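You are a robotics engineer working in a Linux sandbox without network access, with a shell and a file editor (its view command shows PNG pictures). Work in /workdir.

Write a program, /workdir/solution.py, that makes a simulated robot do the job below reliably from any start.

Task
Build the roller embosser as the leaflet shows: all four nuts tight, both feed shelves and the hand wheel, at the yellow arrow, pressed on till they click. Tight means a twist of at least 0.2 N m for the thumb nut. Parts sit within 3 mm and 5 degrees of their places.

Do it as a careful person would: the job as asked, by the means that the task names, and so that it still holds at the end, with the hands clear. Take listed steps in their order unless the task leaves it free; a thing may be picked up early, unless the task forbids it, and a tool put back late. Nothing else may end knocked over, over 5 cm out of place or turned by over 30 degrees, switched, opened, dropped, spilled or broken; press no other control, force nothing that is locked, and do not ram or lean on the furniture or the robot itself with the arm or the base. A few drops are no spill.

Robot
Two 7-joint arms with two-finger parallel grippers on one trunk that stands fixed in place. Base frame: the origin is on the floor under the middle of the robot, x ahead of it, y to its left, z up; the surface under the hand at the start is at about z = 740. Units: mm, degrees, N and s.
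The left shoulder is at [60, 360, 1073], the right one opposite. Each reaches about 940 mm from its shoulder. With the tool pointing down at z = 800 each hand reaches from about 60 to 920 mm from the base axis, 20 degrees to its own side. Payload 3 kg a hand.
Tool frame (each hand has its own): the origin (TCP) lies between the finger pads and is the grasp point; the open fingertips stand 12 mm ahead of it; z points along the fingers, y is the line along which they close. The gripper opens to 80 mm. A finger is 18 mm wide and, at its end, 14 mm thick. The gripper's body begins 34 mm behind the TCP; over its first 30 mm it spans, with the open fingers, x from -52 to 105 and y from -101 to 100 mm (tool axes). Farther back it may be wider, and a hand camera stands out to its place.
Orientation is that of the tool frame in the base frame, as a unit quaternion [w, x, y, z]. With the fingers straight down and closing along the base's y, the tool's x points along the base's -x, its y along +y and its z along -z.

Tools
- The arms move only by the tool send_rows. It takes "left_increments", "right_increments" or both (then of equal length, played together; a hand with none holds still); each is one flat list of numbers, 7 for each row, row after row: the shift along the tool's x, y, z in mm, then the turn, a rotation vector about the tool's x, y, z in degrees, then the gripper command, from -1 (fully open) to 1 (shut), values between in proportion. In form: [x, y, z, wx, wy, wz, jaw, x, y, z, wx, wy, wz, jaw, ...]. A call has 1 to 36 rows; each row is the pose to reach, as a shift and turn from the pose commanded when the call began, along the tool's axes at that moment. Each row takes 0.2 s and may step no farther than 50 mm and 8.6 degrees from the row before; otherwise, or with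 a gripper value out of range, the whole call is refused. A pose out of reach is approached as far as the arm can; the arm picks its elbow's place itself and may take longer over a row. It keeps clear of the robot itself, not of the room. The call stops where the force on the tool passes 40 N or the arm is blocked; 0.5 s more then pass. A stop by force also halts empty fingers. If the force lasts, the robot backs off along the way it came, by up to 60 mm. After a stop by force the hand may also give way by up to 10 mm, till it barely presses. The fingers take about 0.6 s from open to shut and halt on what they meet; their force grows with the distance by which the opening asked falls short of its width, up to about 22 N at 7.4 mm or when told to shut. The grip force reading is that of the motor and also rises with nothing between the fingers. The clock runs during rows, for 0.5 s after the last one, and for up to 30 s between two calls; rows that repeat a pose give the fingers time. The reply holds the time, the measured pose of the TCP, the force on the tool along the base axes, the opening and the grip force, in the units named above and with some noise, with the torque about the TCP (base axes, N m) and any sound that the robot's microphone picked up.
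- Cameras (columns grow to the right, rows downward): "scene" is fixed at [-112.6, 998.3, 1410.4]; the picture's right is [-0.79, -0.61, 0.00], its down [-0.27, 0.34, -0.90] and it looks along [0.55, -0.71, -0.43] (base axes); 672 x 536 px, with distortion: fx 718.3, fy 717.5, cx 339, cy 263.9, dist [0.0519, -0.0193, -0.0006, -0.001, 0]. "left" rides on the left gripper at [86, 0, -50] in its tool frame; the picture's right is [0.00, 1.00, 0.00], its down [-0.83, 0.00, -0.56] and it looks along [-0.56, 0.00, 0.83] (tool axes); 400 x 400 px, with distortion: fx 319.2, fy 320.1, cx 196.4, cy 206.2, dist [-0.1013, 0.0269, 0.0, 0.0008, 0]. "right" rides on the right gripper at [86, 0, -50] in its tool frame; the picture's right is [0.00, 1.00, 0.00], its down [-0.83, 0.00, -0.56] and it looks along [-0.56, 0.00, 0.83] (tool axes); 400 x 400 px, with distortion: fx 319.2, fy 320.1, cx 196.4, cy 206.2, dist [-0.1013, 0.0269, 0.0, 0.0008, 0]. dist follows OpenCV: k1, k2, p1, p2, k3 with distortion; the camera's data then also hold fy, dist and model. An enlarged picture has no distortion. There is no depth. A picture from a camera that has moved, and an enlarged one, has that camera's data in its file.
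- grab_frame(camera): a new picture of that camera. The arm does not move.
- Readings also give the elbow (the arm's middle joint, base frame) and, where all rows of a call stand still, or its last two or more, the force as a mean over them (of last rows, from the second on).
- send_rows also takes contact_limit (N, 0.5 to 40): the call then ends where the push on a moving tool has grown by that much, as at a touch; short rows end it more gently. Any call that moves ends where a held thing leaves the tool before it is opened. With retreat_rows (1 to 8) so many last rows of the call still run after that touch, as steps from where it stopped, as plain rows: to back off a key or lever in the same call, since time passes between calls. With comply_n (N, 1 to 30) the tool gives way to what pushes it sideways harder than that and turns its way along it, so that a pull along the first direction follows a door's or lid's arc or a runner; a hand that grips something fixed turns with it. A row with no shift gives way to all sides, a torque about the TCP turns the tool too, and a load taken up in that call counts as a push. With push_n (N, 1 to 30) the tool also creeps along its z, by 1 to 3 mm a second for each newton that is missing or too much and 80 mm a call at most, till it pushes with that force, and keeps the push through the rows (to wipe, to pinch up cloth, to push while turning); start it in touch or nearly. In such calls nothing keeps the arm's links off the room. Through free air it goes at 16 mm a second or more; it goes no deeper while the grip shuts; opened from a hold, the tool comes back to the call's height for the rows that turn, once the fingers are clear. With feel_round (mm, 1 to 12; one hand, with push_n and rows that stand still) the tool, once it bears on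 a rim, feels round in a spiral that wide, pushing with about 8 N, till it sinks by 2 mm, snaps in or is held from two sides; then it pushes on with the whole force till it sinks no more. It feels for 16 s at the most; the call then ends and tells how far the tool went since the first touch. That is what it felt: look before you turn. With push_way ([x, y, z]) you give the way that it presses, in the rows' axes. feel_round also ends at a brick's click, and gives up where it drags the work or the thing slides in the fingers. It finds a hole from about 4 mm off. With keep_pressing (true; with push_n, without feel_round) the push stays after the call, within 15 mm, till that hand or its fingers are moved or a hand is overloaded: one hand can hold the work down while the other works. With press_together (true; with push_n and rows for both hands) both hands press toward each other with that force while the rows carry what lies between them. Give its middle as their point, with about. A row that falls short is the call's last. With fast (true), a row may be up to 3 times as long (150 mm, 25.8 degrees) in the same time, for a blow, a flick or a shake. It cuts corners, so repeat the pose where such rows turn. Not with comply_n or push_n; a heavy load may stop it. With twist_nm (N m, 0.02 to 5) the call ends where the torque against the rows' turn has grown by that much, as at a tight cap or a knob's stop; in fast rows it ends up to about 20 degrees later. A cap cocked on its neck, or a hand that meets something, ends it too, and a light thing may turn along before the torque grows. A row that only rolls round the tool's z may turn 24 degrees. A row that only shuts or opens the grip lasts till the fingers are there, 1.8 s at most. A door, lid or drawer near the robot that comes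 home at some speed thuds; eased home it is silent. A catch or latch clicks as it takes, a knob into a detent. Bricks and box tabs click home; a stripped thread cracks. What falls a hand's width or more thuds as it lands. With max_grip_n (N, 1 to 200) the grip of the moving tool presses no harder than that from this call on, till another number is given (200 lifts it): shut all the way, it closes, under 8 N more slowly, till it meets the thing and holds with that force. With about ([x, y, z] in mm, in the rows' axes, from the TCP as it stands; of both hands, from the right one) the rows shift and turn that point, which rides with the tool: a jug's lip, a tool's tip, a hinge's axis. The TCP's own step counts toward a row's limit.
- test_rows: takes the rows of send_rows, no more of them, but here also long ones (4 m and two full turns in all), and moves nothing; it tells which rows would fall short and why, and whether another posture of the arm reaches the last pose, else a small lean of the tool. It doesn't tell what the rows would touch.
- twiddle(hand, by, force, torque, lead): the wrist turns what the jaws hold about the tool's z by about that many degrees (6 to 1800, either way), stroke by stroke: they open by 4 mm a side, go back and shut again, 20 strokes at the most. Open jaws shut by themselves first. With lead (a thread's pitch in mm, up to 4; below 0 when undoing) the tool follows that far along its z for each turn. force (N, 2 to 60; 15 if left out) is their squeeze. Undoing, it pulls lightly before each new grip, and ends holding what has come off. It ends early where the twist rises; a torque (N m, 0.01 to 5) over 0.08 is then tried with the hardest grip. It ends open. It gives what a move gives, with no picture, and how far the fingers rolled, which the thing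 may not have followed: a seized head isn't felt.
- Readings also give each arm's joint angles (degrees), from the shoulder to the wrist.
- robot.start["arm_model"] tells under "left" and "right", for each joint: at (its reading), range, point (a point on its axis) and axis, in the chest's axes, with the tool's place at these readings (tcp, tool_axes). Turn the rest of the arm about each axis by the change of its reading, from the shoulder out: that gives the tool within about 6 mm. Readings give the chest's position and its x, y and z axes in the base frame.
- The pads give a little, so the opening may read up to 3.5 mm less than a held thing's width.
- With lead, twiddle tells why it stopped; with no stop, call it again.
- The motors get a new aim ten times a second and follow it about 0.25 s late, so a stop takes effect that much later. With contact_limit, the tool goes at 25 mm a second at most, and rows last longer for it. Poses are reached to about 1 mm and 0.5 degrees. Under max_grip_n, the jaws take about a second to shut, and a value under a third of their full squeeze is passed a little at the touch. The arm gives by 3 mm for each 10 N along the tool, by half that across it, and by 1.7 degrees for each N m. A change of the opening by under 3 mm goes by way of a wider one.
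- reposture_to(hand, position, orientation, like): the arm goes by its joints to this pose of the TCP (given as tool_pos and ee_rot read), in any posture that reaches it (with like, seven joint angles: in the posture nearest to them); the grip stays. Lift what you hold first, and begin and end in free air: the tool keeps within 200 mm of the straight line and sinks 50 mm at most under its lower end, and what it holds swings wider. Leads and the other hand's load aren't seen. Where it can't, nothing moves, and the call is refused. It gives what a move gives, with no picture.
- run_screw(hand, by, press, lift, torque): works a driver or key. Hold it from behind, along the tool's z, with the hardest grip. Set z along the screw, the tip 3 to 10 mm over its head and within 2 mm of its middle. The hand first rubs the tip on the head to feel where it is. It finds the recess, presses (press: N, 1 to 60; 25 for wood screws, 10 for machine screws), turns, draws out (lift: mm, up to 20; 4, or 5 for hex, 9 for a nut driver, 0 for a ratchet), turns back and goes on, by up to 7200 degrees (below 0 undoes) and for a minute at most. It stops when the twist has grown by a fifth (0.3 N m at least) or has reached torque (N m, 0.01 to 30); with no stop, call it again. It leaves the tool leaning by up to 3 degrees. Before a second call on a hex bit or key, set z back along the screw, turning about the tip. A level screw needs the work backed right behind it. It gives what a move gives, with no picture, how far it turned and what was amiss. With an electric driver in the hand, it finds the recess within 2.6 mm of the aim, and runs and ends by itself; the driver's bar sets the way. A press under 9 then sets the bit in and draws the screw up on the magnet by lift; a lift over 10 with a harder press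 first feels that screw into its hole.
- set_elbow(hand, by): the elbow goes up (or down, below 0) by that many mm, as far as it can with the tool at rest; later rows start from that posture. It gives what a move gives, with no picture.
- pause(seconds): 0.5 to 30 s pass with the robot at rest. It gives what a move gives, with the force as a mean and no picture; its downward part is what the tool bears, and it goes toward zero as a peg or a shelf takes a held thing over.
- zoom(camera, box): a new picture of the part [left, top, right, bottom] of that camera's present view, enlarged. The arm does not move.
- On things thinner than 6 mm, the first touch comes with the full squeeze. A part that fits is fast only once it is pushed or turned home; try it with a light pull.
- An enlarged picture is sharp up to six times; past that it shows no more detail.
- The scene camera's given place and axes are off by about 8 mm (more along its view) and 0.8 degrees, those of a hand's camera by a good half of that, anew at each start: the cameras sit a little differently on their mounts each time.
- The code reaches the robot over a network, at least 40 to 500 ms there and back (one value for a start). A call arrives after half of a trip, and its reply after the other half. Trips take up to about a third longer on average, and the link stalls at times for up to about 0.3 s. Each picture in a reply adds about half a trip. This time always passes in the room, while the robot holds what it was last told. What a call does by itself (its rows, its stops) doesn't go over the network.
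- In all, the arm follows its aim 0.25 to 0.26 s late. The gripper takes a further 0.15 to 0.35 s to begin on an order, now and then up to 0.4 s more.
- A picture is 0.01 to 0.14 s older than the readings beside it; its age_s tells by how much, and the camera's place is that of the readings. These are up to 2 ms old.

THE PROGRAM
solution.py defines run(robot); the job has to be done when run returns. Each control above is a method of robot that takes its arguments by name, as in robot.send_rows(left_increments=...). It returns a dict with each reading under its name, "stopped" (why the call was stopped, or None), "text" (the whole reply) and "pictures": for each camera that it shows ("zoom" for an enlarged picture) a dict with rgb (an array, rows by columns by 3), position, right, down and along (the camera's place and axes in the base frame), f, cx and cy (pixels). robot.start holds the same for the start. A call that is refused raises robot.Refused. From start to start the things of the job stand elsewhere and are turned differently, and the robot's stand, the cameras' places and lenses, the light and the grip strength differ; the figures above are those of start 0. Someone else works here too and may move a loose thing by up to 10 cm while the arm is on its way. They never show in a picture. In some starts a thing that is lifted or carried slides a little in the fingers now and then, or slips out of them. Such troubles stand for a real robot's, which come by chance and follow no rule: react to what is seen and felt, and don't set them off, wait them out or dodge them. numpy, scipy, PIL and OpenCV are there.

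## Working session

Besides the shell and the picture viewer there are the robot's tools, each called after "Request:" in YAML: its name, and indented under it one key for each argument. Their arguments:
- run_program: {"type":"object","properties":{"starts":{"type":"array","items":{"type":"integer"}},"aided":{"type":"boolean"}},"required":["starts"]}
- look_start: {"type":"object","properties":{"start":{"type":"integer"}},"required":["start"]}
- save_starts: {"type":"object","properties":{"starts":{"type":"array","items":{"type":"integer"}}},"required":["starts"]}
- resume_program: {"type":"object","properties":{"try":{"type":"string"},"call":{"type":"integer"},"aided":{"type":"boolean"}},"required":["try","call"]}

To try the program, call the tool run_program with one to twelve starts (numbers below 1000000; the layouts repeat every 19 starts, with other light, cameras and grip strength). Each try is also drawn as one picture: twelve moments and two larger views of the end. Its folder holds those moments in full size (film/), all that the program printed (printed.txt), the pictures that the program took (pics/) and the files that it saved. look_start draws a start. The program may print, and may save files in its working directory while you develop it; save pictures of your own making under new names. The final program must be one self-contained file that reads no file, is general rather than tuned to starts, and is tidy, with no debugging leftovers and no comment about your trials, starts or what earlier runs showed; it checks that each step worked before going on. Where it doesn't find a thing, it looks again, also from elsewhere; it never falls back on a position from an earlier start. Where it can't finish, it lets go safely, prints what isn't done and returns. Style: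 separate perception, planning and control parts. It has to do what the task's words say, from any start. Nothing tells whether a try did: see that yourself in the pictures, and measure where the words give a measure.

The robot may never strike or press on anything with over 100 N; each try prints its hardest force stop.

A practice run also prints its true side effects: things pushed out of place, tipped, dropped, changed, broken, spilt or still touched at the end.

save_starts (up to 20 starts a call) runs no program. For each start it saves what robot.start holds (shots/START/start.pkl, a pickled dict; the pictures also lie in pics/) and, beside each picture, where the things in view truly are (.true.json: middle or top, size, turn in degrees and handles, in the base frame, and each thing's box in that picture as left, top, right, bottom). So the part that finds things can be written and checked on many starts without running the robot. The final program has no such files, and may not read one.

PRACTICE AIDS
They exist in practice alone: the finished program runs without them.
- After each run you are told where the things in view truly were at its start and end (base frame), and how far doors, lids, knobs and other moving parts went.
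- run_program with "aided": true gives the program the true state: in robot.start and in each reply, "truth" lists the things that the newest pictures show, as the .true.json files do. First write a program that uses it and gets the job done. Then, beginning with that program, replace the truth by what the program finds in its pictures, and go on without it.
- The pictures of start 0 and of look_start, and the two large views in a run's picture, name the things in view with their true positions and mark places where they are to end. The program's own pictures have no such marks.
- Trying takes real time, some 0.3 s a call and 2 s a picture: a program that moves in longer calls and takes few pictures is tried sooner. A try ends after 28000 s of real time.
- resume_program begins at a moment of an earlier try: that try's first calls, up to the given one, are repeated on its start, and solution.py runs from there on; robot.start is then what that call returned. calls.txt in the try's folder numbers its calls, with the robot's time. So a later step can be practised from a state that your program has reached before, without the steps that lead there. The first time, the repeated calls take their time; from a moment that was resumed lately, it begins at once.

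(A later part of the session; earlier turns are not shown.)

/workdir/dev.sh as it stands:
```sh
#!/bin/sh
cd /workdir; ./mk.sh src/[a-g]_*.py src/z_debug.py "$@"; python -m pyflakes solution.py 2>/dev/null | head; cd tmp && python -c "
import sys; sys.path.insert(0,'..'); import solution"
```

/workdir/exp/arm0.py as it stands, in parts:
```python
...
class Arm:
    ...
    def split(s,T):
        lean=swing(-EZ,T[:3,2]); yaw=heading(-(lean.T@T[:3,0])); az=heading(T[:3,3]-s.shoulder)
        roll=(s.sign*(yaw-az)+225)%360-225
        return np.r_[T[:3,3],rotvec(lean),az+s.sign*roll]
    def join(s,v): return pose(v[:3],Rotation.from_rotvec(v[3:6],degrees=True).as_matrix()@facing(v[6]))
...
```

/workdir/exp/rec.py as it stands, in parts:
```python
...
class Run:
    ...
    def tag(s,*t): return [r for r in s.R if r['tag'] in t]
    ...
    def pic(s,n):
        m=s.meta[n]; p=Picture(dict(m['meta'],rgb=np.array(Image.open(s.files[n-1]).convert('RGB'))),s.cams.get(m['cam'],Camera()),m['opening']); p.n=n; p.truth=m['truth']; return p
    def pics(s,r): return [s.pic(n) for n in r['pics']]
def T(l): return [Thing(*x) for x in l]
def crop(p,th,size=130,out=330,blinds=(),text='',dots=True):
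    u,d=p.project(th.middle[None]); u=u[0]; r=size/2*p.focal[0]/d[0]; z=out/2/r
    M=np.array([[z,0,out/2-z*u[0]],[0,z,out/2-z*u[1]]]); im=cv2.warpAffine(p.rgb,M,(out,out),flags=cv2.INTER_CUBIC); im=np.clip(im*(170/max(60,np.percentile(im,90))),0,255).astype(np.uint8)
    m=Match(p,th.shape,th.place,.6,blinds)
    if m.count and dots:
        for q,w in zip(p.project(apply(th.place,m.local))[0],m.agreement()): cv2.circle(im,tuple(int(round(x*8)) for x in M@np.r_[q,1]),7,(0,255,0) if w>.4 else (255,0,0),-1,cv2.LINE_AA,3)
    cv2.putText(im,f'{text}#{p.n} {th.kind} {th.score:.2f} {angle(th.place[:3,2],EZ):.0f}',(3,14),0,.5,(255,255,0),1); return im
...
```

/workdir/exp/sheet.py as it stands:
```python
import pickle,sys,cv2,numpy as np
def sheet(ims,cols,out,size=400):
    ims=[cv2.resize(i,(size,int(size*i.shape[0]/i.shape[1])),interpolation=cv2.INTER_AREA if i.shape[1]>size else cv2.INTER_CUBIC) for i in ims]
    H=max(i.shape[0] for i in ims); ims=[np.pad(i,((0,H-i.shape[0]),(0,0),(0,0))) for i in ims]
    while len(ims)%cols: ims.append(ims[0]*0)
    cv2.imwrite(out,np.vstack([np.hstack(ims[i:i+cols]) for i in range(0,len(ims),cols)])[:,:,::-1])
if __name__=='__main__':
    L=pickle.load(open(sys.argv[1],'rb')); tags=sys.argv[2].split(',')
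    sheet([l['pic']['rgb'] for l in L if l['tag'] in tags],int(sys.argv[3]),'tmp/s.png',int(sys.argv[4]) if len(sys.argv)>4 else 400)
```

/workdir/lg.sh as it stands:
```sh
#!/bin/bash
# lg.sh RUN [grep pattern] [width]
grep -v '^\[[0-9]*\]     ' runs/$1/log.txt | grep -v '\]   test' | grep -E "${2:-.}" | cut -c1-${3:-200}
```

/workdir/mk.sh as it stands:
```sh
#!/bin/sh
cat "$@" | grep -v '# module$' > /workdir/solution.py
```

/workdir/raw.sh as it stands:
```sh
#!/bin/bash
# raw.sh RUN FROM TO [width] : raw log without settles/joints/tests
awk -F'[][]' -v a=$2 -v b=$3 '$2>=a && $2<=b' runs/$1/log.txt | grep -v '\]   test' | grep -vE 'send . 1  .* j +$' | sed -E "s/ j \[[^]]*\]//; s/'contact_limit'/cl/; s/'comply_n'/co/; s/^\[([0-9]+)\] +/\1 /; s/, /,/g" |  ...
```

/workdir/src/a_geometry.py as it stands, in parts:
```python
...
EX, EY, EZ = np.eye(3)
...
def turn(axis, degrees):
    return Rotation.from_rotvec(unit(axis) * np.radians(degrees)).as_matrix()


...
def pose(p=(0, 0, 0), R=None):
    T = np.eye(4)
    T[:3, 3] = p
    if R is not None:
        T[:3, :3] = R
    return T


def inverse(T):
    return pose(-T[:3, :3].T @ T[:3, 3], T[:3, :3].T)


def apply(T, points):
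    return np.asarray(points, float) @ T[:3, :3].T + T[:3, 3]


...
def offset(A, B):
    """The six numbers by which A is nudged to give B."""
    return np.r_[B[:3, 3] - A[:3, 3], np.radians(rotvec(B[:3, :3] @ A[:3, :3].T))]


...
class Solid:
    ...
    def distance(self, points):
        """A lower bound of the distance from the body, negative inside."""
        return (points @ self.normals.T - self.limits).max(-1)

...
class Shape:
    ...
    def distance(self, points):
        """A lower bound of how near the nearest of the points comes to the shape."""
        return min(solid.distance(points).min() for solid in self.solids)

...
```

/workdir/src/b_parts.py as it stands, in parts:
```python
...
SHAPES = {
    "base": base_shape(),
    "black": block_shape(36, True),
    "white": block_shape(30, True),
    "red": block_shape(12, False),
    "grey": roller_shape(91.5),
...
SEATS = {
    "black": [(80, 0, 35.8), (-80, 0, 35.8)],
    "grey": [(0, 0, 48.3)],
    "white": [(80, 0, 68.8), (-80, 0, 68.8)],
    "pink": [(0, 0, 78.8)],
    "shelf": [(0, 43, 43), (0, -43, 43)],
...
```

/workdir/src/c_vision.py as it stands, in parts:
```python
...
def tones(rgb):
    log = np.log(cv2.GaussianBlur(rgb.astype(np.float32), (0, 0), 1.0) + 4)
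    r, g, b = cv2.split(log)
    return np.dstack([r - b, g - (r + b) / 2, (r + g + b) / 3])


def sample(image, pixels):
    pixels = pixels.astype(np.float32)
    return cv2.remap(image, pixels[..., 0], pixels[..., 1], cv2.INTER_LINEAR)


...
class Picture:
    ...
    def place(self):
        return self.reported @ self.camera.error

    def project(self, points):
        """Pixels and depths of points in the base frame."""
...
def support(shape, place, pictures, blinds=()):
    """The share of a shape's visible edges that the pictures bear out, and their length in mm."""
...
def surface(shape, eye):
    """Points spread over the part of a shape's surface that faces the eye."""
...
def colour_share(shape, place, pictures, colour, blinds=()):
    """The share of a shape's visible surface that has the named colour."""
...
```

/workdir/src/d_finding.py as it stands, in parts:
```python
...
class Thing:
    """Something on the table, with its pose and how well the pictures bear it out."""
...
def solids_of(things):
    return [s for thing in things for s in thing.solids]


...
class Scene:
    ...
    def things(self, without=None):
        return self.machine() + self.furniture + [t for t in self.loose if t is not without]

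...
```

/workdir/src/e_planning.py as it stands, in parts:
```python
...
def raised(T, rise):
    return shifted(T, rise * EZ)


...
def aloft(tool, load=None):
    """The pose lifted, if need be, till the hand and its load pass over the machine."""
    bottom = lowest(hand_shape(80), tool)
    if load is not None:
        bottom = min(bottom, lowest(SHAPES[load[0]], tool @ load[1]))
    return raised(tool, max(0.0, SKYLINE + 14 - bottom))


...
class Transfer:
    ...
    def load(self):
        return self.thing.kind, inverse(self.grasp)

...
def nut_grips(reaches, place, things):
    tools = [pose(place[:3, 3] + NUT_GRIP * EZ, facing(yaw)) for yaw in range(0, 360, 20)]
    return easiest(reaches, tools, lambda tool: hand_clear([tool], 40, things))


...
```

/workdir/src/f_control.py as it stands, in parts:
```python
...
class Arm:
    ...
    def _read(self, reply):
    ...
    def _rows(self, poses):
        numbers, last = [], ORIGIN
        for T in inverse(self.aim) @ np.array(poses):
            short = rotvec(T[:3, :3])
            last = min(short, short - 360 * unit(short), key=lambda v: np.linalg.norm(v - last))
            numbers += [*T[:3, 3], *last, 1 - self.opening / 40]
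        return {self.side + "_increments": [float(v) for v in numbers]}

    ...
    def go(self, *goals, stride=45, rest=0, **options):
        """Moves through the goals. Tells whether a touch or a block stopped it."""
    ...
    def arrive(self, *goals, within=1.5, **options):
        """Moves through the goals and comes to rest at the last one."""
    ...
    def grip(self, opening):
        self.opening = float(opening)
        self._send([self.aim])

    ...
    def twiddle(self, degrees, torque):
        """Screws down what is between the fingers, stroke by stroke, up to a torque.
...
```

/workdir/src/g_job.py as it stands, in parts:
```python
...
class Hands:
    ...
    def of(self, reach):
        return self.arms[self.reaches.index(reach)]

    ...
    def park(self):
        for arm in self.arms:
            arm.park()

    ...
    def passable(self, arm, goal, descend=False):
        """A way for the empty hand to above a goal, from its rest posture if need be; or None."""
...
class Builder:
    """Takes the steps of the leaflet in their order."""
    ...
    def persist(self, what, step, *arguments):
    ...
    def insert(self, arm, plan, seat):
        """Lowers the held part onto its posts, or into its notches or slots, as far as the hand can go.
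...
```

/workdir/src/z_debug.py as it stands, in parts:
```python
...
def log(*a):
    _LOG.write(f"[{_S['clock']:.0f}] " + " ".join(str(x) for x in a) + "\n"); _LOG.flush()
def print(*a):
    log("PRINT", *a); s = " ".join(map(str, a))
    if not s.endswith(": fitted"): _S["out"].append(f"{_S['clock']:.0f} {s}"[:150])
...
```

```bash
cd /workdir; ./raw.sh 020_start32 440 476; echo ----; ./raw.sh 020_start25 725 860 | cut -c1-190
```

```text
440 send l 21  [529.9,-41.4,899.8] F [-0.1,0.0,-0.8] w 19.9   
442 send l 8  [531.2,-225.1,897.1] F [0.7,-0.3,-0.9] w 19.9   
444 send l 3 {cl: 8} [531.2,-225.1,895.4] F [-0.5,0.1,0.1] w 19.9   
446 send l 3 {cl: 8} [529.9,-223.0,895.9] F [0.5,-0.4,-1.0] w 19.9   
446 HELD white 48 0.91 [-0.3,0.3,0.1][0.0,-0.2,0.1] [530.8,-222.9,889.9] y75.7 t0.0 TRUE[531.0,-223.0,889.0] y-104.0 t0
446 BASE [48] True 0.75 [-0.2,0.1,-0.0][0.0,-0.0,0.0] [550.4,-146.3,739.9] y75.6 t0.0 TRUE[550.0,-147.0,800.0] y76.0 t0
448 send l 3  [530.3,-224.1,896.1] F [0.0,0.3,-0.2] w 19.9   
451 send l 20 {cl: 10.0,co: 2} [530.7,-224.9,882.1] F [-0.2,-0.1,1.1] w 19.9  STOP row 8: changed 
452 send l 17 {cl: 8.7,co: 2} [530.8,-225.1,882.1] F [-0.7,0.5,0.1] w 19.9  STOP row 3: changed 
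453 send l 17 {cl: 9.7,co: 2} [530.9,-225.3,882.1] F [0.1,0.3,0.3] w 19.9  STOP row 3: changed 
461 send l 36 {'push_n': 8,'feel_round': 4} [528.3,-223.6,824.7] F [-0.5,0.4,0.3] w 19.9  STOP row 36: it sank and bears again,or is held from two sides the left tool wen
464 send l 4  [528.0,-224.4,891.8] F [-0.4,-1.0,0.5] w 29.7   
464 BASE [49] True 0.73 [0.0,-0.0,-0.1][-0.0,0.0,-0.0] [550.4,-146.3,739.8] y75.6 t0.0 TRUE[550.0,-147.0,800.0] y76.0 t0
464 SEAT white [49] 0.68 [-0.2,1.0,10.0][0.2,-1.7,-0.1] [529.4,-223.8,818.6] y75.4 t1.8 TRUE[530.0,-224.0,818.0] y-104.0 t2
469 send l 10  [524.5,-203.6,915.7] F [-0.8,-1.1,0.7] w 79.8   
473 send l 11  [544.5,-207.8,915.9] F [-0.3,-0.3,0.2] w 79.8   
474 BASE [49,50,51] True 0.73 [-0.5,0.2,0.1][0.0,0.0,-0.0] [549.9,-146.2,739.9] y75.5 t0.0 TRUE[550.0,-147.0,800.0] y76.0 t0
474 SEAT white [49,50,51] 0.71 [0.1,0.6,9.5][-0.1,-2.8,0.1] [529.3,-223.4,818.2] y75.7 t2.8 TRUE[530.0,-224.0,818.0] y-104.0 t2
474 PRINT white bearing block: it doesn't sit in its place
----
726 send l 3  [573.9,444.1,890.4] F [-0.2,0.1,0.3] w 38.3   
731 send l 9 {cl: 10} [574.7,444.2,798.8] F [0.0,-0.3,-0.4] w 38.3   
732 CONF 67 [-0.3,0.1,0.4][0.6,-0.6,0.1] TRUE[574.0,444.0,746.0] y28.0 t0
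736 send l 6 {cl: 6} [573.8,444.6,754.5] F [0.2,-1.2,0.6] w 38.3   
739 send l 3 {cl: 14.0} [573.6,444.7,766.5] F [-0.3,0.0,0.0] w 19.6   
744 send l 21  [576.7,100.8,893.0] F [0.4,0.2,-1.1] w 19.6   
746 send l 6  [579.7,-35.6,892.8] F [-0.1,1.3,0.0] w 19.6   
747 send l 3 {cl: 8} [580.2,-35.9,890.3] F [0.8,-0.2,-0.4] w 19.6   
748 HELD red 68 0.88 [-0.2,0.1,0.0][0.0,-0.1,-0.0] [580.4,-36.3,881.9] y14.7 t0.2 TRUE[580.0,-36.0,882.0] y15.0 t1
748 BASE [68] True 0.68 [-0.1,-0.8,-0.0][-0.0,0.0,-0.2] [503.1,-57.9,739.9] y14.6 t0.0 TRUE[503.0,-58.0,800.0] y15.0 t0
750 send l 3  [580.3,-37.1,890.3] F [0.2,-0.1,-0.2] w 19.6   
755 send l 13 {cl: 10.0,co: 2} [580.1,-37.6,853.0] F [0.0,0.3,-0.4] w 19.6   
757 send l 3  [580.1,-38.0,890.8] F [-0.5,0.4,0.7] w 29.6   
758 BASE [69] True 0.74 [0.1,0.4,-0.0][-0.0,0.0,0.0] [503.3,-57.5,739.9] y14.6 t0.0 TRUE[503.0,-58.0,800.0] y15.0 t0
758 SEAT red [69] 0.7 [0.0,0.9,10.2][1.0,4.5,0.5] [580.5,-36.4,839.8] y15.2 t4.6 TRUE[580.0,-38.0,838.0] y15.0 t7
762 send l 6  [569.6,-20.3,936.3] F [-0.9,0.5,-0.6] w 79.8   
767 send l 11  [590.7,-18.7,937.3] F [-0.4,-0.4,0.2] w 79.8   
768 BASE [69,70,71] True 0.72 [0.1,0.2,-0.1][-0.0,-0.0,0.1] [503.4,-57.3,739.8] y14.7 t0.0 TRUE[503.0,-58.0,800.0] y15.0 t0
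768 SEAT red [69,70,71] 0.78 [0.0,-0.2,8.6][-0.5,5.7,0.1] [580.8,-37.2,838.2] y14.8 t5.7 TRUE[580.0,-38.0,838.0] y15.0 t7
768 PRINT red pressure block: it doesn't sit in its place
776 send l 16  [401.1,601.2,1080.2] F [0.0,-0.8,-0.1] w 79.8   
777 repo l 0  [400.0,600.3,1079.9] F [-0.3,-0.7,-0.5] w 79.8   
784 send r 16  [511.2,-46.7,955.0] F [0.1,-0.8,0.0] w 79.9   
790 send r 21  [489.8,-55.9,955.5] F [0.3,0.3,0.0] w 79.9   
791 BASE [72,73] True 0.55 [-0.7,0.7,0.0][-0.0,-0.0,0.1] [502.7,-56.7,739.8] y14.8 t0.0 TRUE[503.0,-58.0,800.0] y15.0 t0
798 send r 21  [414.8,-510.0,1063.3] F [0.1,0.4,0.7] w 79.9   
799 send r 4  [399.7,-600.0,1081.0] F [0.2,0.6,0.4] w 79.9   
801 repo r 0  [400.1,-600.0,1080.0] F [1.0,-0.8,-0.9] w 79.9   
806 send r 16  [552.3,-70.8,977.3] F [0.6,0.5,-0.3] w 79.9   
812 send r 11  [597.7,-77.4,978.2] F [-0.1,-0.2,-0.3] w 79.9   
813 AGAIN red 0s [74,75] 0.77 [580.8,-36.5,838.0] y14.6 t2.6 d[-0.0,0.7,-0.2][0.4,-3.2,-0.1] TRUE[580.0,-38.0,838.0] y15.0 t7
819 send r 15  [401.1,-600.8,1081.4] F [-0.4,0.2,1.4] w 79.9   
820 repo r 0  [400.3,-599.7,1080.2] F [0.6,-0.5,0.1] w 79.9   
821 PLAN 6s red arm1 w20/38 lean 3>0 to [580.0,-36.3,829.7] y14.8 t0.0 grasp[0.0,14.0,10.5]
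826 send l 16  [579.2,-21.2,891.2] F [-0.7,0.1,-0.4] w 38.3   
827 send l 3 {cl: 10} [579.6,-21.0,891.3] F [-1.0,0.0,-0.5] w 38.3   
830 send l 3 {cl: 10} [579.6,-21.0,893.2] F [0.4,-0.6,0.5] w 38.3   
831 CONF 76 [0.1,-0.4,0.4][0.5,1.0,0.3] TRUE[580.0,-38.0,838.0] y15.0 t7
835 send l 6 {cl: 6} [578.5,-22.6,849.1] F [-0.3,0.7,-0.7] w 38.3   
838 send l 3 {cl: 14.0} [577.8,-23.1,860.8] F [0.3,-0.9,0.0] w 19.5   
839 send l 3  [577.4,-21.8,896.4] F [0.1,0.0,-0.9] w 19.5   
840 send l 3 {cl: 8} [576.9,-22.5,892.9] F [0.7,0.2,-0.4] w 19.5   
841 HELD red 77 0.9 [-0.3,0.5,-0.4][-0.1,0.3,0.1] [581.1,-36.5,882.8] y14.7 t0.3 TRUE[581.0,-37.0,883.0] y15.0 t2
841 BASE [77] True 0.71 [0.4,-0.6,0.0][0.0,0.0,-0.2] [503.1,-57.3,739.8] y14.6 t0.0 TRUE[503.0,-58.0,800.0] y15.0 t0
843 send l 3  [576.1,-23.1,892.4] F [-0.3,0.9,-0.6] w 19.5   
848 send l 14 {cl: 10.0,co: 2} [576.3,-23.4,852.9] F [-0.4,0.3,-0.1] w 19.5   
850 send l 3  [576.9,-22.8,891.6] F [0.2,-1.1,-0.9] w 29.5   
851 BASE [78] True 0.71 [0.3,-0.2,-0.0][-0.0,0.0,0.2] [503.4,-57.5,739.8] y14.7 t0.0 TRUE[503.0,-58.0,800.0] y15.0 t0
851 SEAT red [78] 0.72 [-0.0,0.6,1.0][0.5,-0.1,0.0] [580.6,-36.6,830.7] y14.7 t0.6 TRUE[580.0,-37.0,830.0] y15.0 t0
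851 PRINT red pressure block: fitted
858 send l 17  [403.1,599.0,1079.8] F [1.0,0.2,-0.3] w 29.5   
860 repo l 0  [400.2,600.0,1079.7] F [1.4,-0.7,0.2] w 29.5   
```

```bash
cd /workdir; cat > tmp/t8.py <<'E'
import sys; sys.path.insert(0,'/workdir/exp')
from rec import *
R=Run('020_start32')
r=[x for x in R.tag('again') if 54 in x['pics']][0]
others=T(r['others']); pics=R.pics(r)
blinds=[s for s in solids_of(others) if s.distance(r['old'][:3,3])<120]
ims=[]
for p in pics+[R.pic(49),R.pic(50),R.pic(51)]:
    th=Thing('white',r['old'],0)
    print(p.n,support(SHAPES['white'],r['old'],[p],blinds),colour_share(SHAPES['white'],r['old'],[p],'white',blinds))
    ims.append(crop(p,th,160,400,blinds))
print([ (t.kind,t.middle.round()) for t in others])
sheet(ims,3,'/workdir/tmp/a.png')
E
python tmp/t8.py
```

```text
54 (0.35262341887439963, 302.5920541934918) 0.30094873905181885
55 (0.2873254072566932, 292.15166527331246) 0.29397591948509216
49 (0.7033298155844484, 216.7408634375554) 0.9130594730377197
50 (0.7655433524138469, 316.8745797817725) 0.8729377388954163
51 (0.7488552366089729, 310.23003277979706) 0.8760548830032349
[('base', array([ 549., -148.,  740.])), ('black', array([569., -70., 776.])), ('black', array([ 529., -225.,  776.])), ('grey', array([ 550., -148.,  787.])), ('white', array([569., -70., 810.])), ('board', array([635., 111., 743.])), ('board', array([ 644., -459.,  744.])), ('leaflet', array([863., -65., 740.])), ('bridge', array([ 768., -424.,  750.])), ('shelf', array([ 755., -205.,  773.])), ('pink', array([ 586., -467.,  766.])), ('red', array([658., 287., 745.])), ('shelf', array([514.,  91., 774.])), ('red', array([687.,  34., 754.])), ('wheel', array([ 659., -456.,  774.])), ('nut', array([611.,  70., 755.])), ('nut', array([ 701., -113.,  746.])),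 ('nut', array([593.,  26., 755.])), ('nut', array([795.,  64., 754.]))]
```

View /workdir/tmp/a.png

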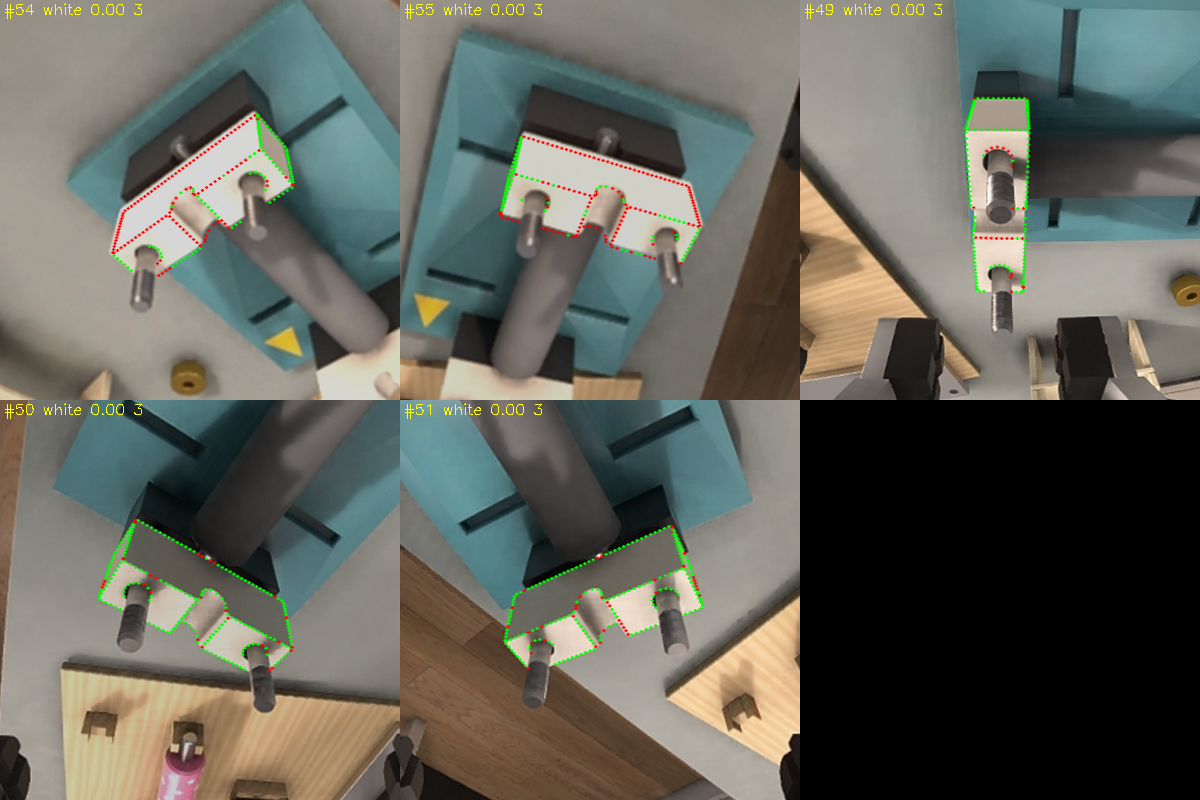

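```bash
cd /workdir; cat > tmp/t9.py <<'E'
import sys; sys.path.insert(0,'/workdir/exp')
from rec import *
R=Run('020_start32')
r=[x for x in R.tag('again') if 54 in x['pics']][0]
for n in (54,55,49,50):
    p=R.pic(n); place=r['place']
    spots=apply(place,surface(SHAPES['white'],apply(inverse(place),p.place[:3,3])))
    px=p.project(spots)[0][None]
    t=tones(p.rgb); t-=np.r_[p.camera.cast,np.percentile(t[...,2],60)].astype(np.float32)
    print(n,p.camera.cast,np.percentile(sample(p.rgb,px)[0],[20,50,80],axis=0).tolist(),np.percentile(sample(t,px)[0],[20,50,80],axis=0).round(2).tolist())
import glob
for d in sorted(glob.glob('/workdir/runs/0[12][089]_start*')):
    try: R=Run(d.split('/')[-1])
    except Exception as e: continue
    if not R.tag('held'): continue
    out=[]
    for kind in ('grey','pink'):
        hs=[h for h in R.tag('held') if h['kind']==kind]; ss=[h for h in R.tag('seat') if h['kind']==kind]
        if not hs or not ss: continue
        h,s=hs[-1],ss[-1]
        tr=R.meta[s['pics'][-1]]['truth']
        c=[t for t in tr if kind in t['name'] and 'centre' in t]; b=[t for t in tr if 'embosser' in t['name'] and 'centre' in t]
        ax=s['old'][:3,0]; sg=np.sign(h['tool'][:3,0]@ax)
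        d0=offset(h['old'],h['place'])[:3]@h['tool'][:3,:3]
        tt=(np.array(c[0]['centre'])-np.array(b[0]['centre']))@ax-(11 if kind=='pink' else 0) if c and b else np.nan
        out.append(f"{kind} held{d0.round(1)} seen {sg*(s['place'][:3,3]-s['old'][:3,3])@ax:.1f} true {sg*tt:.1f}")
    print(d[-11:],' | '.join(out))
E
python tmp/t9.py
```

```text
54 [0.11351766 0.01285362] [[251.2, 226.8, 205.0], [255.0, 254.5, 252.5], [255.0, 255.0, 255.0]] [[-0.11, -0.01, 0.33], [-0.1, -0.01, 0.42], [0.04, 0.0, 0.43]]
55 [0.11351766 0.01285362] [[254.0, 243.20000000000002, 221.60000000000002], [255.0, 254.0, 242.0], [255.0, 255.0, 244.0]] [[-0.07, -0.0, 0.4], [-0.06, 0.01, 0.47], [0.02, 0.01, 0.47]]
49 [0.06625938 0.01738572] [[109.2, 99.2, 91.0], [212.0, 194.0, 177.0], [241.8, 223.0, 204.8]] [[0.09, -0.02, -0.31], [0.1, -0.02, 0.25], [0.12, -0.02, 0.42]]
50 [0.06625938 0.01738572] [[118.2, 113.6, 103.0], [163.5, 149.0, 135.5], [252.20000000000002, 231.20000000000002, 213.20000000000002]] [[0.05, -0.02, -0.26], [0.08, -0.01, 0.07], [0.11, 0.01, 0.44]]
/018_start0 grey held[-0.4 -1.   0. ] seen 1.7 true 1.0 | pink held[ 0.2 -0.  -2.5] seen 1.5 true -0.0
018_start10 grey held[-0.3  1.  -0.5] seen 0.0 true 0.5 | pink held[-1.4  0.  -0. ] seen 1.3 true 1.0
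018_start13 grey held[-1.6 -0.1 -1. ] seen 0.8 true 0.0 | pink held[-0.1 -0.4  2.2] seen 1.3 true -0.4
/018_start3 
/018_start4 grey held[-2.5 -0.  -1. ] seen 0.2 true 0.0 | pink held[0.9 0.8 0.8] seen -0.1 true 1.0
/018_start8 grey held[-0.3 -0.4 -0.9] seen 1.0 true 1.0 | pink held[-0.9 -0.4 -1.7] seen 1.0 true 1.0
/018_start9 grey held[-0.3 -0.1  0.2] seen 0.7 true -1.0 | pink held[-0.2 -0.5 -2.2] seen 1.1 true -1.0
/019_start1 grey held[ 0.1 -0.1 -1.1] seen 0.9 true -0.0 | pink held[0.1 0.  0.1] seen 0.5 true -1.0
019_start12 grey held[-0.6 -0.8 -1.6] seen 1.4 true 2.0 | pink held[-0.6 -0.6 -1.6] seen 0.6 true -0.0
019_start15 grey held[-1.3 -0.6  0.4] seen 0.3 true 1.9 | pink held[-0.2 -0.3 -0.7] seen 0.7 true 0.0
019_start16 grey held[-1.2 -0.5 -0.9] seen -0.0 true 1.2 | pink held[-0.4 -0.5 -3.1] seen 0.9 true -1.1
/019_start2 
/019_start3 
/019_start5 grey held[-1.9 -0.1 -1.3] seen 0.8 true 1.0 | pink held[-0.4  0.1 -0.1] seen 0.9 true -0.0
/019_start7 grey held[-0.2  0.  -0.4] seen 0.8 true 0.8 | pink held[ 0.2 -0.3 -0.5] seen 1.9 true 1.2
020_start19 grey held[-0.6 -0.8  0.1] seen 0.4 true -0.0 | pink held[-0.3 -0.6 -0.4] seen 1.0 true -0.0
020_start21 grey held[ 0.  -0.7 -0.2] seen 0.9 true -1.0 | pink held[ 0.  -0.7 -0.2] seen 0.3 true 0.0
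020_start25 grey held[-0.2  0.3 -0.3] seen 1.3 true 1.0 | pink held[-0.  -1.  -0.5] seen 0.5 true 1.6
020_start28 grey held[-0.2  0.6 -0.8] seen 0.7 true -1.0 | pink held[ 0.   0.2 -0.5] seen -0.1 true -0.0
020_start29 grey held[-0.3 -1.  -0.4] seen 0.7 true -0.0 | pink held[-0.  -0.  -0.7] seen 0.6 true 2.0
020_start30 grey held[-0.3 -0.3 -0.1] seen 0.7 true -0.0 | pink held[-0.2  0.3 -0.3] seen 1.2 true 0.0
020_start31 grey held[-0.5 -0.8 -0.3] seen 1.0 true 1.0 | pink held[-0.5 -0.3 -0.5] seen 1.0 true 1.0
020_start32 grey held[-1.4  0.3  1. ] seen 0.0 true 1.9
020_start33 grey held[-0.4 -0.2 -0.4] seen 1.0 true -1.0 | pink held[-0.1  0.3  0.1] seen 1.6 true 1.0
```

```bash
cd /workdir; ls runs/020_start25; cat > tmp/t10.py <<'E'
import sys; sys.path.insert(0,'/workdir/exp')
from rec import *
import glob
for d in sorted(glob.glob('/workdir/runs/0[12][09]_start*')):
    try: R=Run(d.split('/')[-1])
    except Exception as e: continue
    ss=[h for h in R.tag('seat') if h['kind']=='wheel']
    if not ss: continue
    s=ss[-1]; ax=s['old'][:3,0]
    got={}
    for n in range(s['pics'][0],max(R.meta)+1):
        for t in R.meta[n]['truth']:
            for k in ('pink','embosser','wheel','grey'):
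                if k in t['name'] and 'centre' in t: got.setdefault(k,np.array(t['centre']))
    ws=sorted({tuple(t['centre']) for n in range(s['pics'][0],max(R.meta)+1) for t in R.meta[n]['truth'] if t['name'].startswith(('white','red')) and 'centre' in t})
    b=got.get('embosser')
    print(d[-11:],{k:round(float((v-b)@ax),1) for k,v in got.items() if k!='embosser'} if b is not None else got,'seen wheel',round((s['place'][:3,3]-s['old'][:3,3])@ax,1),[round(float((np.array(w)-b)@ax),1) for w in ws] if b is not None else '')
E
python tmp/t10.py; python - <<'E'
import json
for t in json.load(open('/workdir/shots/0/pics/000_scene.true.json')) if isinstance(json.load(open('/workdir/shots/0/pics/000_scene.true.json')),list) else json.load(open('/workdir/shots/0/pics/000_scene.true.json'))['things']:
    print({k:v for k,v in t.items() if k!='box'})
E
```

```text
calls.txt
film
film.png
log.txt
pics
printed.txt
rec.pkl
solution.py
019_start16 {'grey': -1.1, 'pink': 11.0} seen wheel -0.5 [80.7, 80.7, -79.8, -79.9]
/019_start7 {'grey': -0.0, 'pink': 9.9} seen wheel -0.1 [-80.7, -80.6, 79.5, 78.6]
020_start19 {'grey': 1.0, 'pink': 11.0} seen wheel 0.4 [80.2, 80.1, -79.2, -80.3]
020_start21 {'grey': 1.0, 'pink': 10.0} seen wheel -0.3 [80.0, 80.0, -80.0, -80.0]
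020_start25 {'grey': -1.2, 'pink': 11.4} seen wheel -0.3 [-79.8, -79.6, 80.5, 80.8]
020_start28 {'grey': 2.0, 'pink': 10.0} seen wheel -0.5 [80.0, 80.0, -80.0, -80.0]
020_start29 {'grey': -0.9, 'pink': 10.2} seen wheel -0.8 [80.6, 79.7, -80.2, -80.2]
020_start30 {'grey': 1.0, 'pink': 11.0} seen wheel -0.1 [80.0, 81.0, -80.0, -79.0]
020_start31 {'grey': 1.0, 'pink': 10.0} seen wheel 0.5 [-80.0, -80.0, 80.1, 80.0]
020_start33 {'grey': -0.0, 'pink': 11.0} seen wheel 0.2 [-80.0, -80.0, 80.0, 80.0]
{'name': 'embosser base', 'centre': [580.0, -56.0, 800.0], 'size': [200.0, 150.0, 121.0], 'yaw': -95.0, 'tilt': 0, 'foot_top_z': [740.0, 861.0]}
{'name': 'black foot block', 'centre': [695.0, 396.0, 758.0], 'size': [20.0, 74.0, 36.0], 'yaw': 147.0, 'tilt': 0, 'foot_top_z': [740.0, 776.0]}
{'name': 'white bearing block', 'centre': [677.0, 197.0, 763.0], 'size': [20.0, 74.0, 30.0], 'yaw': 25.0, 'tilt': 0, 'foot_top_z': [748.0, 778.0]}
{'name': 'red pressure block', 'centre': [816.0, 287.0, 746.0], 'size': [20.0, 74.0, 12.0], 'yaw': 2.0, 'tilt': 0, 'foot_top_z': [740.0, 752.0]}
{'name': 'black foot block', 'centre': [610.0, 154.0, 766.0], 'size': [20.0, 74.0, 36.0], 'yaw': -28.0, 'tilt': 0, 'foot_top_z': [748.0, 784.0]}
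{'name': 'white bearing block', 'centre': [611.0, 430.0, 755.0], 'size': [20.0, 74.0, 30.0], 'yaw': -155.0, 'tilt': 0, 'foot_top_z': [740.0, 770.0]}
{'name': 'red pressure block', 'centre': [622.0, 318.0, 754.0], 'size': [20.0, 74.0, 12.0], 'yaw': 107.0, 'tilt': 0, 'foot_top_z': [748.0, 760.0]}
{'name': 'grey rubber roller', 'centre': [465.0, -317.0, 767.0], 'size': [30.0, 30.0, 183.0], 'yaw': -177.0, 'tilt': 90, 'foot_top_z': [750.0, 784.0]}
{'name': 'pink star roller', 'centre': [530.0, -325.0, 767.0], 'size': [30.0, 30.0, 205.0], 'yaw': -177.0, 'tilt': 90, 'foot_top_z': [750.0, 784.0]}
{'name': 'bridge plate', 'centre': [706.0, -335.0, 762.0], 'size': [184.0, 74.0, 28.0], 'yaw': 84.0, 'tilt': 0, 'foot_top_z': [748.0, 776.0]}
{'name': 'cream feed shelf', 'centre': [464.0, 359.0, 777.0], 'size': [98.0, 50.0, 66.0], 'yaw': 142.0, 'tilt': 5, 'foot_top_z': [740.0, 814.0]}
{'name': 'cream feed shelf', 'centre': [430.0, 88.0, 777.0], 'size': [98.0, 50.0, 66.0], 'yaw': -66.0, 'tilt': 15, 'foot_top_z': [739.0, 815.0]}
{'name': 'thumb nut', 'centre': [748.0, 115.0, 751.0], 'size': [26.0, 26.0, 16.0], 'yaw': -107.0, 'tilt': 48, 'foot_top_z': [733.0, 769.0]}
{'name': 'thumb nut', 'centre': [747.0, 28.0, 748.0], 'size': [26.0, 26.0, 16.0], 'yaw': 144.0, 'tilt': 0, 'foot_top_z': [740.0, 756.0]}
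{'name': 'thumb nut', 'centre': [621.0, 77.0, 752.0], 'size': [26.0, 26.0, 16.0], 'yaw': 116.0, 'tilt': 56, 'foot_top_z': [733.0, 770.0]}
{'name': 'thumb nut', 'centre': [522.0, 107.0, 756.0], 'size': [26.0, 26.0, 16.0], 'yaw': 19.0, 'tilt': 0, 'foot_top_z': [748.0, 764.0]}
```

```bash
cd /workdir; cat exp/short.py exp/audit.py tmp/t7.py; ./lg.sh 020_start28 AUDIT 420 | head -12; ./lg.sh 020_start30 AUDIT 420 | head -12
```

```text
def _build(self):
    self.hands.park()
    self.persist("finding the kit", self.lookout.get_bearings)
    for kind in ("black", "black", "grey", "white", "white", "pink", "wheel"):
        self.persist(NAMES[kind], self.fit_next, kind)
    self.hands.park()
Builder.build = _build
ATTEMPTS = 3
_build0 = Builder.build
def _audit(self):
    _build0(self)
    print("BUILT; audit")
    for n, seat in enumerate(SEATS["nut"]):
        self.hands.park()
        for reach, tool in nut_grips(self.hands.reaches, self.scene.base @ pose(seat), self.scene.things()):
            arm = self.hands.of(reach); way = self.hands.passable(arm, tool, descend=True)
            if way is not None: break
        arm.opening = 42.0; arm.arrive(*way); arm.arrive(tool, stride=6, contact_limit=8)
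        tq = lambda: self.robot.send_rows(**arm._rows([arm.aim] * 2))
        zero = np.mean([tq()[arm.side + "_torque"][2] for _ in range(3)])
        arm.grip(0); out = []
        for k in range(14):
            arm.go(arm.aim @ pose(R=turn(EZ, 3 if n == 0 else -3))); r = tq(); out.append(round(r[arm.side + "_torque"][2] - zero, 2))
        log("AUDIT", n, "grip", r[arm.side + "_grip_force"], "w", arm.width, [float(x) for x in out])
        arm.grip(42); arm.arrive(aloft(raised(arm.aim, 20)), within=3)
    self.hands.park()
Builder.build = _audit
import re,numpy as np
END={19:[(613,22,57),(600,-137,72),(549,-133,39),(561,26,35)],21:[(458,-79,-46),(510,-79,129),(460,81,-146),(512,81,125)],25:[(585,-62,179),(417,-52,78),(572,-11,51),(431,-103,78)],28:[(463,-80,66),(412,80,144),(411,-80,55),(464,80,34)],29:[(576,-119,104),(408,-104,114),(429,-56,104),(555,-167,14)],30:[(445,-24,-11),(443,-184,-140),(495,-185,45),(497,-25,-100)],31:[(609,-118,-147),(604,42,-163),(557,-120,-135),(552,40,79)],33:[(516,30,34),(517,-130,-36),(465,-130,-180),(464,30,79)]}
w=lambda a:int((a+180)%360-180)
for s,E in END.items():
    S=[]
    for l in open(f'/workdir/runs/020_start{s}/log.txt'):
        m=re.search(r'SEAT nut .*TRUE\[([-\d.]+), ([-\d.]+), [\d.]+\] y([-\d.]+)',l)
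        if m: S.append([float(x) for x in m.groups()])
    out=[]
    for x,y,a in E:
        idx=[i for i,q in enumerate(S) if np.hypot(q[0]-x,q[1]-y)<10]; ys=[S[i][2] for i in idx]
        out.append((idx[-1],f"2nd pass {w(ys[0]-ys[-1]):+d} audit {w(ys[-1]-a):+d}"))
    print(s,' | '.join(o for _,o in sorted(out)))
[2422] AUDIT 0 grip 24.2 w 25.5 [-0.04, -0.16, 0.01, 0.16, 0.13, 0.17, 0.14, 0.26, 0.11, 0.09, 0.14, 0.15, 0.06, 0.02]
[2474] AUDIT 1 grip 24.4 w 24.0 [-0.16, -0.11, -0.09, -0.13, -0.03, -0.03, 0.01, -0.05, -0.01, -0.02, -0.13, -0.19, -0.13, -0.09]
[2532] AUDIT 2 grip 23.7 w 23.5 [0.14, 0.08, 0.09, -0.13, -0.03, -0.08, -0.03, -0.05, -0.02, -0.02, -0.0, 0.01, -0.0, -0.03]
[2588] AUDIT 3 grip 23.9 w 23.8 [-0.04, -0.01, 0.04, 0.04, 0.1, -0.1, -0.29, -0.05, -0.07, -0.08, -0.06, -0.08, -0.06, 0.01]
[2600] AUDIT 0 grip 42.9 w 25.6 [0.02, 0.14, 0.11, 0.3, 0.44, 0.47, 0.48, 0.39, 0.35, 0.21, 0.18, 0.11, 0.02, 0.1]
[2650] AUDIT 1 grip 42.5 w 24.9 [-0.04, -0.06, -0.05, 0.01, -0.02, 0.0, -0.04, 0.02, 0.0, 0.0, 0.03, 0.05, 0.02, 0.01]
[2701] AUDIT 2 grip 42.7 w 23.3 [0.28, -0.0, -0.09, -0.05, 0.02, -0.05, -0.02, -0.01, 0.01, -0.0, -0.02, -0.03, 0.04, 0.02]
[2752] AUDIT 3 grip 38.8 w 23.4 [0.21, 0.1, -0.15, -0.0, -0.14, -0.11, -0.08, -0.02, -0.08, -0.05, 0.03, -0.02, -0.02, -0.02]
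```

```bash
cd /workdir; grep -h twid runs/020_start28/log.txt | cut -c1-260 | sed -E "s/ j \[[^]]*\]//; s/\{[^}]*\}//" | sed -n '5,8p;29,40p'; cat runs/020_start28/printed.txt | cut -c1-200| tail -5; grep -n -i "twiddle" runs/020_start28/calls.txt | sed -n '6,8p' | cut -c1-400
```

```text
[1174]     twid r 0  [465.7, 80.0, 860.7] F [0.6, -0.7, -0.8] w 38.0 g0.1 T0.01  fingers rolled: 360.0 | strokes: 3
[1206]     twid r 0  [465.8, 80.3, 859.3] F [-0.4, 0.5, -0.1] w 37.9 g0.0 T0.02  fingers rolled: 360.0 | strokes: 3
[1229]     twid r 0  [465.3, 79.8, 859.0] F [-0.5, -0.1, 0.2] w 37.7 g0.0 T0.01 STOP the twist at the wrist rose to the torque asked for fingers rolled: 2.0 | strokes: 2
[1301]     twid l 0  [466.2, -79.3, 864.5] F [0.4, -0.4, 0.1] w 40.3 g0.1 T0.01  fingers rolled: 360.0 | strokes: 3
[2177]     twid r 0  [464.1, -80.1, 859.4] F [0.2, 0.9, 0.5] w 37.5 g0.0 T0.02 STOP the twist at the wrist rose to the torque asked for fingers rolled: 2.0 | strokes: 2
[2225]     twid r 0  [411.7, -79.8, 857.8] F [0.0, 0.5, 0.0] w 39.0 g0.0 T-0.02 STOP the twist at the wrist rose to the torque asked for fingers rolled: 97.0 | strokes: 4
[2263]     twid r 0  [465.6, 80.0, 858.2] F [-0.2, -1.2, -0.7] w 40.0 g0.1 T-0.01 STOP the twist at the wrist rose to the torque asked for fingers rolled: 30.0 | strokes: 2
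[2301]     twid r 0  [412.8, 79.8, 858.5] F [0.1, 0.6, -0.1] w 40.1 g0.0 T0.0 STOP the twist at the wrist rose to the torque asked for fingers rolled: 64.0 | strokes: 2
811 red pressure block: setting it down elsewhere for a better grip
1749 thumb nut: setting it down elsewhere for a better grip
1842 thumb nut: setting it down elsewhere for a better grip
2378 BUILT; audit
2600 The embosser is built. | 2600s sim, 3411s real, 122 pics
685:685 1205.5 s twiddle
688:688 1229.0 s twiddle
726:726 1301.1 s twiddle
```

```bash
cd /workdir; ls exp runs | tr '\n' ' '; grep -l twiddle exp/*.py runs/*/solution.py | head -20 | tr '\n' ' '; python tmp/t7.py; for s in 19 21 25 28 29 30 31 33; do ./lg.sh 020_start$s 'AUDIT 0' 200; done
```

```text
exp: arm0.py audit.py colstat.py data.py ed.py fit0.py lib0.py lib1.py m1.py m2.py m3.py m4.py m_base.py m_chk.py m_leaf.py m_parts.py m_parts2.py q.py rec.py sheet.py short.py t_15.py t_b.py t_cal.py t_det.py t_err.py t_errlib.py t_held.py t_held2.py t_inset.py t_loc.py t_loc2.py t_plan.py t_plan2.py t_v.py topview.py tw.py  runs: 002_start8 004_start8 005_start8 006_start8 007_start0 007_start14 007_start2 007_start6 008_start8 009_start8 010_start8 011_start8 012_start8 013_start8 014_start8 015_start1 015_start4 016_start11 016_start4 017_start1 017_start13 017_start6 018_start0 018_start10 018_start13 018_start15 018_start3 018_start4 018_start8 018_start9 019_start1 019_start12 019_start15 019_start16 019_start2 019_start3 019_start5 019_start7 020_start19 020_start21 020_start25 020_start28 020_start29 020_start30 020_start31 020_start32 020_start33 exp/m1.py exp/m2.py runs/013_start8/solution.py runs/014_start8/solution.py runs/017_start1/solution.py runs/017_start13/solution.py runs/017_start6/solution.py runs/018_start0/solution.py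 runs/018_start10/solution.py runs/018_start13/solution.py runs/018_start15/solution.py runs/018_start3/solution.py runs/018_start4/solution.py runs/018_start8/solution.py runs/018_start9/solution.py runs/019_start1/solution.py runs/019_start12/solution.py runs/019_start15/solution.py runs/019_start16/solution.py runs/019_start2/solution.py 19 2nd pass +7 audit +14 | 2nd pass +0 audit -42 | 2nd pass +1 audit -42 | 2nd pass +5 audit -27
21 2nd pass +3 audit +7 | 2nd pass +0 audit -43 | 2nd pass +1 audit -35 | 2nd pass +8 audit -20
25 2nd pass +7 audit +10 | 2nd pass +3 audit -42 | 2nd pass +2 audit -45 | 2nd pass +6 audit -47
28 2nd pass +6 audit +7 | 2nd pass +4 audit -12 | 2nd pass +4 audit -30 | 2nd pass +3 audit -23
29 2nd pass +1 audit +16 | 2nd pass +8 audit -41 | 2nd pass +13 audit -32 | 2nd pass +6 audit -24
30 2nd pass +7 audit +14 | 2nd pass +4 audit -42 | 2nd pass +1 audit -34 | 2nd pass +6 audit -33
31 2nd pass +2 audit +13 | 2nd pass +4 audit -43 | 2nd pass +1 audit -43 | 2nd pass +7 audit -32
33 2nd pass +7 audit +7 | 2nd pass +2 audit -43 | 2nd pass +6 audit -44 | 2nd pass +4 audit -34
[2581] AUDIT 0 grip 44.2 w 24.1 [-0.02, -0.13, -0.1, -0.03, -0.08, -0.21, 0.24, 0.01, 0.42, 0.22, 0.2, 0.52, 0.54, 0.26]
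[2888] AUDIT 0 grip 36.9 w 23.9 [0.0, 0.27, 0.14, 0.11, 0.2, 0.3, 0.06, 0.09, -0.15, 0.04, 0.01, -0.12, -0.32, 0.0]
[2407] AUDIT 0 grip 31.8 w 24.7 [0.05, 0.06, 0.1, -0.14, -0.16, -0.1, 0.03, 0.22, 0.17, 0.33, 0.27, 0.27, 0.21, 0.3]
[2422] AUDIT 0 grip 24.2 w 25.5 [-0.04, -0.16, 0.01, 0.16, 0.13, 0.17, 0.14, 0.26, 0.11, 0.09, 0.14, 0.15, 0.06, 0.02]
[2596] AUDIT 0 grip 37.0 w 25.2 [0.11, 0.13, 0.34, 0.2, 0.4, 0.19, 0.12, 0.27, 0.18, 0.03, 0.14, 0.21, 0.1, -0.06]
[2600] AUDIT 0 grip 42.9 w 25.6 [0.02, 0.14, 0.11, 0.3, 0.44, 0.47, 0.48, 0.39, 0.35, 0.21, 0.18, 0.11, 0.02, 0.1]
[2559] AUDIT 0 grip 40.7 w 24.5 [-0.12, -0.16, -0.18, -0.08, 0.23, 0.15, 0.29, 0.16, 0.43, 0.44, 0.29, 0.38, 0.4, 0.15]
[2745] AUDIT 0 grip 23.5 w 24.9 [0.18, 0.16, 0.2, 0.14, 0.19, 0.19, 0.1, 0.1, 0.07, 0.08, 0.08, 0.03, 0.01, 0.02]
```

```bash
cd /workdir; cat > tmp/t11.py <<'E'
import sys; sys.path.insert(0,'/workdir/exp')
from rec import *
for s in (25,29,30):
    R=Run(f'020_start{s}'); H={}
    for n,m in R.meta.items():
        for t in m['truth']:
            if 'nut' in t['name'] and 'centre' in t and 850<t['centre'][2]<854:
                k=next((k for k in H if np.hypot(k[0]-t['centre'][0],k[1]-t['centre'][1])<12),tuple(t['centre'][:2]))
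                H.setdefault(k,[]).append((int(m['clock']),int(t['yaw'])))
    for k,v in H.items():
        print(s,k,[a for i,a in enumerate(v) if i in(0,len(v)-1) or a[1]!=v[i-1][1] or a[1]!=v[i+1][1]])
E
python tmp/t11.py; cat exp/m2.py | head -60
```

```text
25 (574.0, -11.0) [(1215, 68), (2148, 68), (2184, 61), (2350, 61)]
25 (587.0, -61.0) [(1475, 140), (2184, 140), (2221, 137), (2350, 137)]
25 (432.0, -103.0) [(1747, 37), (2252, 37), (2286, 31), (2350, 31)]
25 (417.0, -53.0) [(2148, 35), (2221, 35), (2252, 33), (2350, 33)]
29 (557.0, -164.0) [(1334, -5), (2174, -5), (2210, -4), (2346, -18), (2540, -18)]
29 (577.0, -115.0) [(1590, 86), (1897, 86), (2124, 87), (2210, 87), (2346, 85), (2381, 80), (2540, 80)]
29 (428.0, -56.0) [(1845, 71), (2174, 71), (2210, 63), (2346, 62), (2540, 62)]
29 (408.0, -104.0) [(2124, 131), (2174, 130), (2210, 130), (2346, 128), (2540, 128)]
30 (445.0, -25.0) [(1351, -38), (1679, -38), (1896, -37), (2092, -37), (2307, -38), (2453, -38), (2490, -44), (2552, -44)]
30 (497.0, -185.0) [(1624, 66), (1679, 66), (1896, 67), (2307, 67), (2358, 59), (2403, 58), (2552, 58)]
30 (497.0, -24.0) [(1896, -133), (2092, -133), (2307, -134), (2552, -134)]
30 (444.0, -185.0) [(2307, -178), (2358, -178), (2403, 178), (2552, 178)]
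def nuts(a): 
    r=a.robot.grab_frame(camera='scene'); return [(t['centre'],t['yaw'],t['tilt']) for t in r['truth'] if t['name'][:2] in('th','em') and t['centre'][2]>790]
def run(robot):
    L,R=Arm(robot,'left'),Arm(robot,'right'); L.still()
    T=pose(apply(B,(-80,26,140)),facing(-30)); L.fine(shifted(T,(0,0,50)),T); L.snap(); print(L.brief(),T[:3,3],nuts(L))
    L.go(shifted(T,(0,0,-25)),step=2,contact_limit=5); print(L.brief(),nuts(L))
    r=robot.send_rows(left_increments=[0,0,0,0,0,0,1]*8,push_n=5); L.read(r); print(L.brief(),nuts(L))
    for i in range(4):
        r=L.call('twiddle',hand='left',by=360,lead=2,torque=0.35,force=20); print(L.brief(),nuts(L))
    L.snap()
```

```bash
cd /workdir; cat > exp/nutx.py <<'E'
NUT_TORQUE, LEAST_NUT_TORQUE = 0.09, 0.05
def _build(self):
    self.hands.park()
    self.persist("finding the kit", self.lookout.get_bearings)
    self.persist("nut", self.fit_next, "nut")
    self.hands.park()
    seat = pose(min(SEATS["nut"], key=lambda p: np.linalg.norm(p - self.scene.fitted[0][1][:3, 3])))
    for reach, tool in nut_grips(self.hands.reaches, self.scene.base @ seat, self.scene.things()):
        arm = self.hands.of(reach); way = self.hands.passable(arm, tool, descend=True)
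        if way is not None: break
    arm.opening = 42.0; arm.arrive(*way); arm.arrive(tool, stride=6, contact_limit=8)
    def yaw():
        tr = self.robot.grab_frame(camera=arm.side)["truth"]
        n = [t for t in tr if "nut" in t["name"] and t["centre"][2] > 840]; b = [t for t in tr if "embosser" in t["name"]]
        return (n[0]["yaw"] if n else None, b and (b[0]["yaw"], b[0]["centre"][:2]))
    def tw(by, tq, force=20):
        arm.grip(42); arm.arrive(tool)
        r = self.robot.twiddle(hand=arm.side, by=by, force=force, torque=tq, lead=2 if by > 0 else -1.25); arm._read(r); arm.aim, arm.opening = arm.tool, max(arm.width, 39.0)
        log("X tw", by, tq, force, yaw(), (r["stopped"] or "")[:90], re.findall(r"rolled: \S+|strokes: \S+", r["text"]))
    def still(): return self.robot.send_rows(**arm._rows([arm.aim] * 2))[arm.side + "_torque"][2]
    log("X start", yaw())
    for tq in (0.09, 0.12, 0.15, 0.2, 0.25, 0.25, 0.25, 0.3, 0.3): tw(120, tq)
    for tq, f in ((0.25, 20), (0.25, 20), (0.25, 10), (0.3, 20)):
        tw(-60, 1.0, 40); tw(240, tq, f)
    tw(-60, 1.0, 40); tw(240, 0.09)
    arm.grip(42); arm.arrive(tool @ pose(R=turn(EZ, -25)))
    zero = np.mean([still() for _ in range(4)])
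    arm.grip(0); out = []
    for k in range(36):
        arm.go(arm.aim @ pose(R=turn(EZ, 1.5))); out.append((round(float(np.mean([still(), still()]) - zero), 2), yaw()[0]))
    log("X static", [(float(a), b) for a, b in out], arm.width)
    arm.grip(42); log("X open", yaw()); arm.arrive(aloft(raised(arm.aim, 20)), within=3)
    self.hands.park()
Builder.build = _build
E
./dev.sh exp/nutx.py
```

```text
(no output)
```

Request:
run_program:
  starts: [30,33,25]
  aided: true

```text
start 30: the simulator could not run this start; take another

start 33: the simulator could not run this start; take another

start 25: the simulator could not run this start; take another
```

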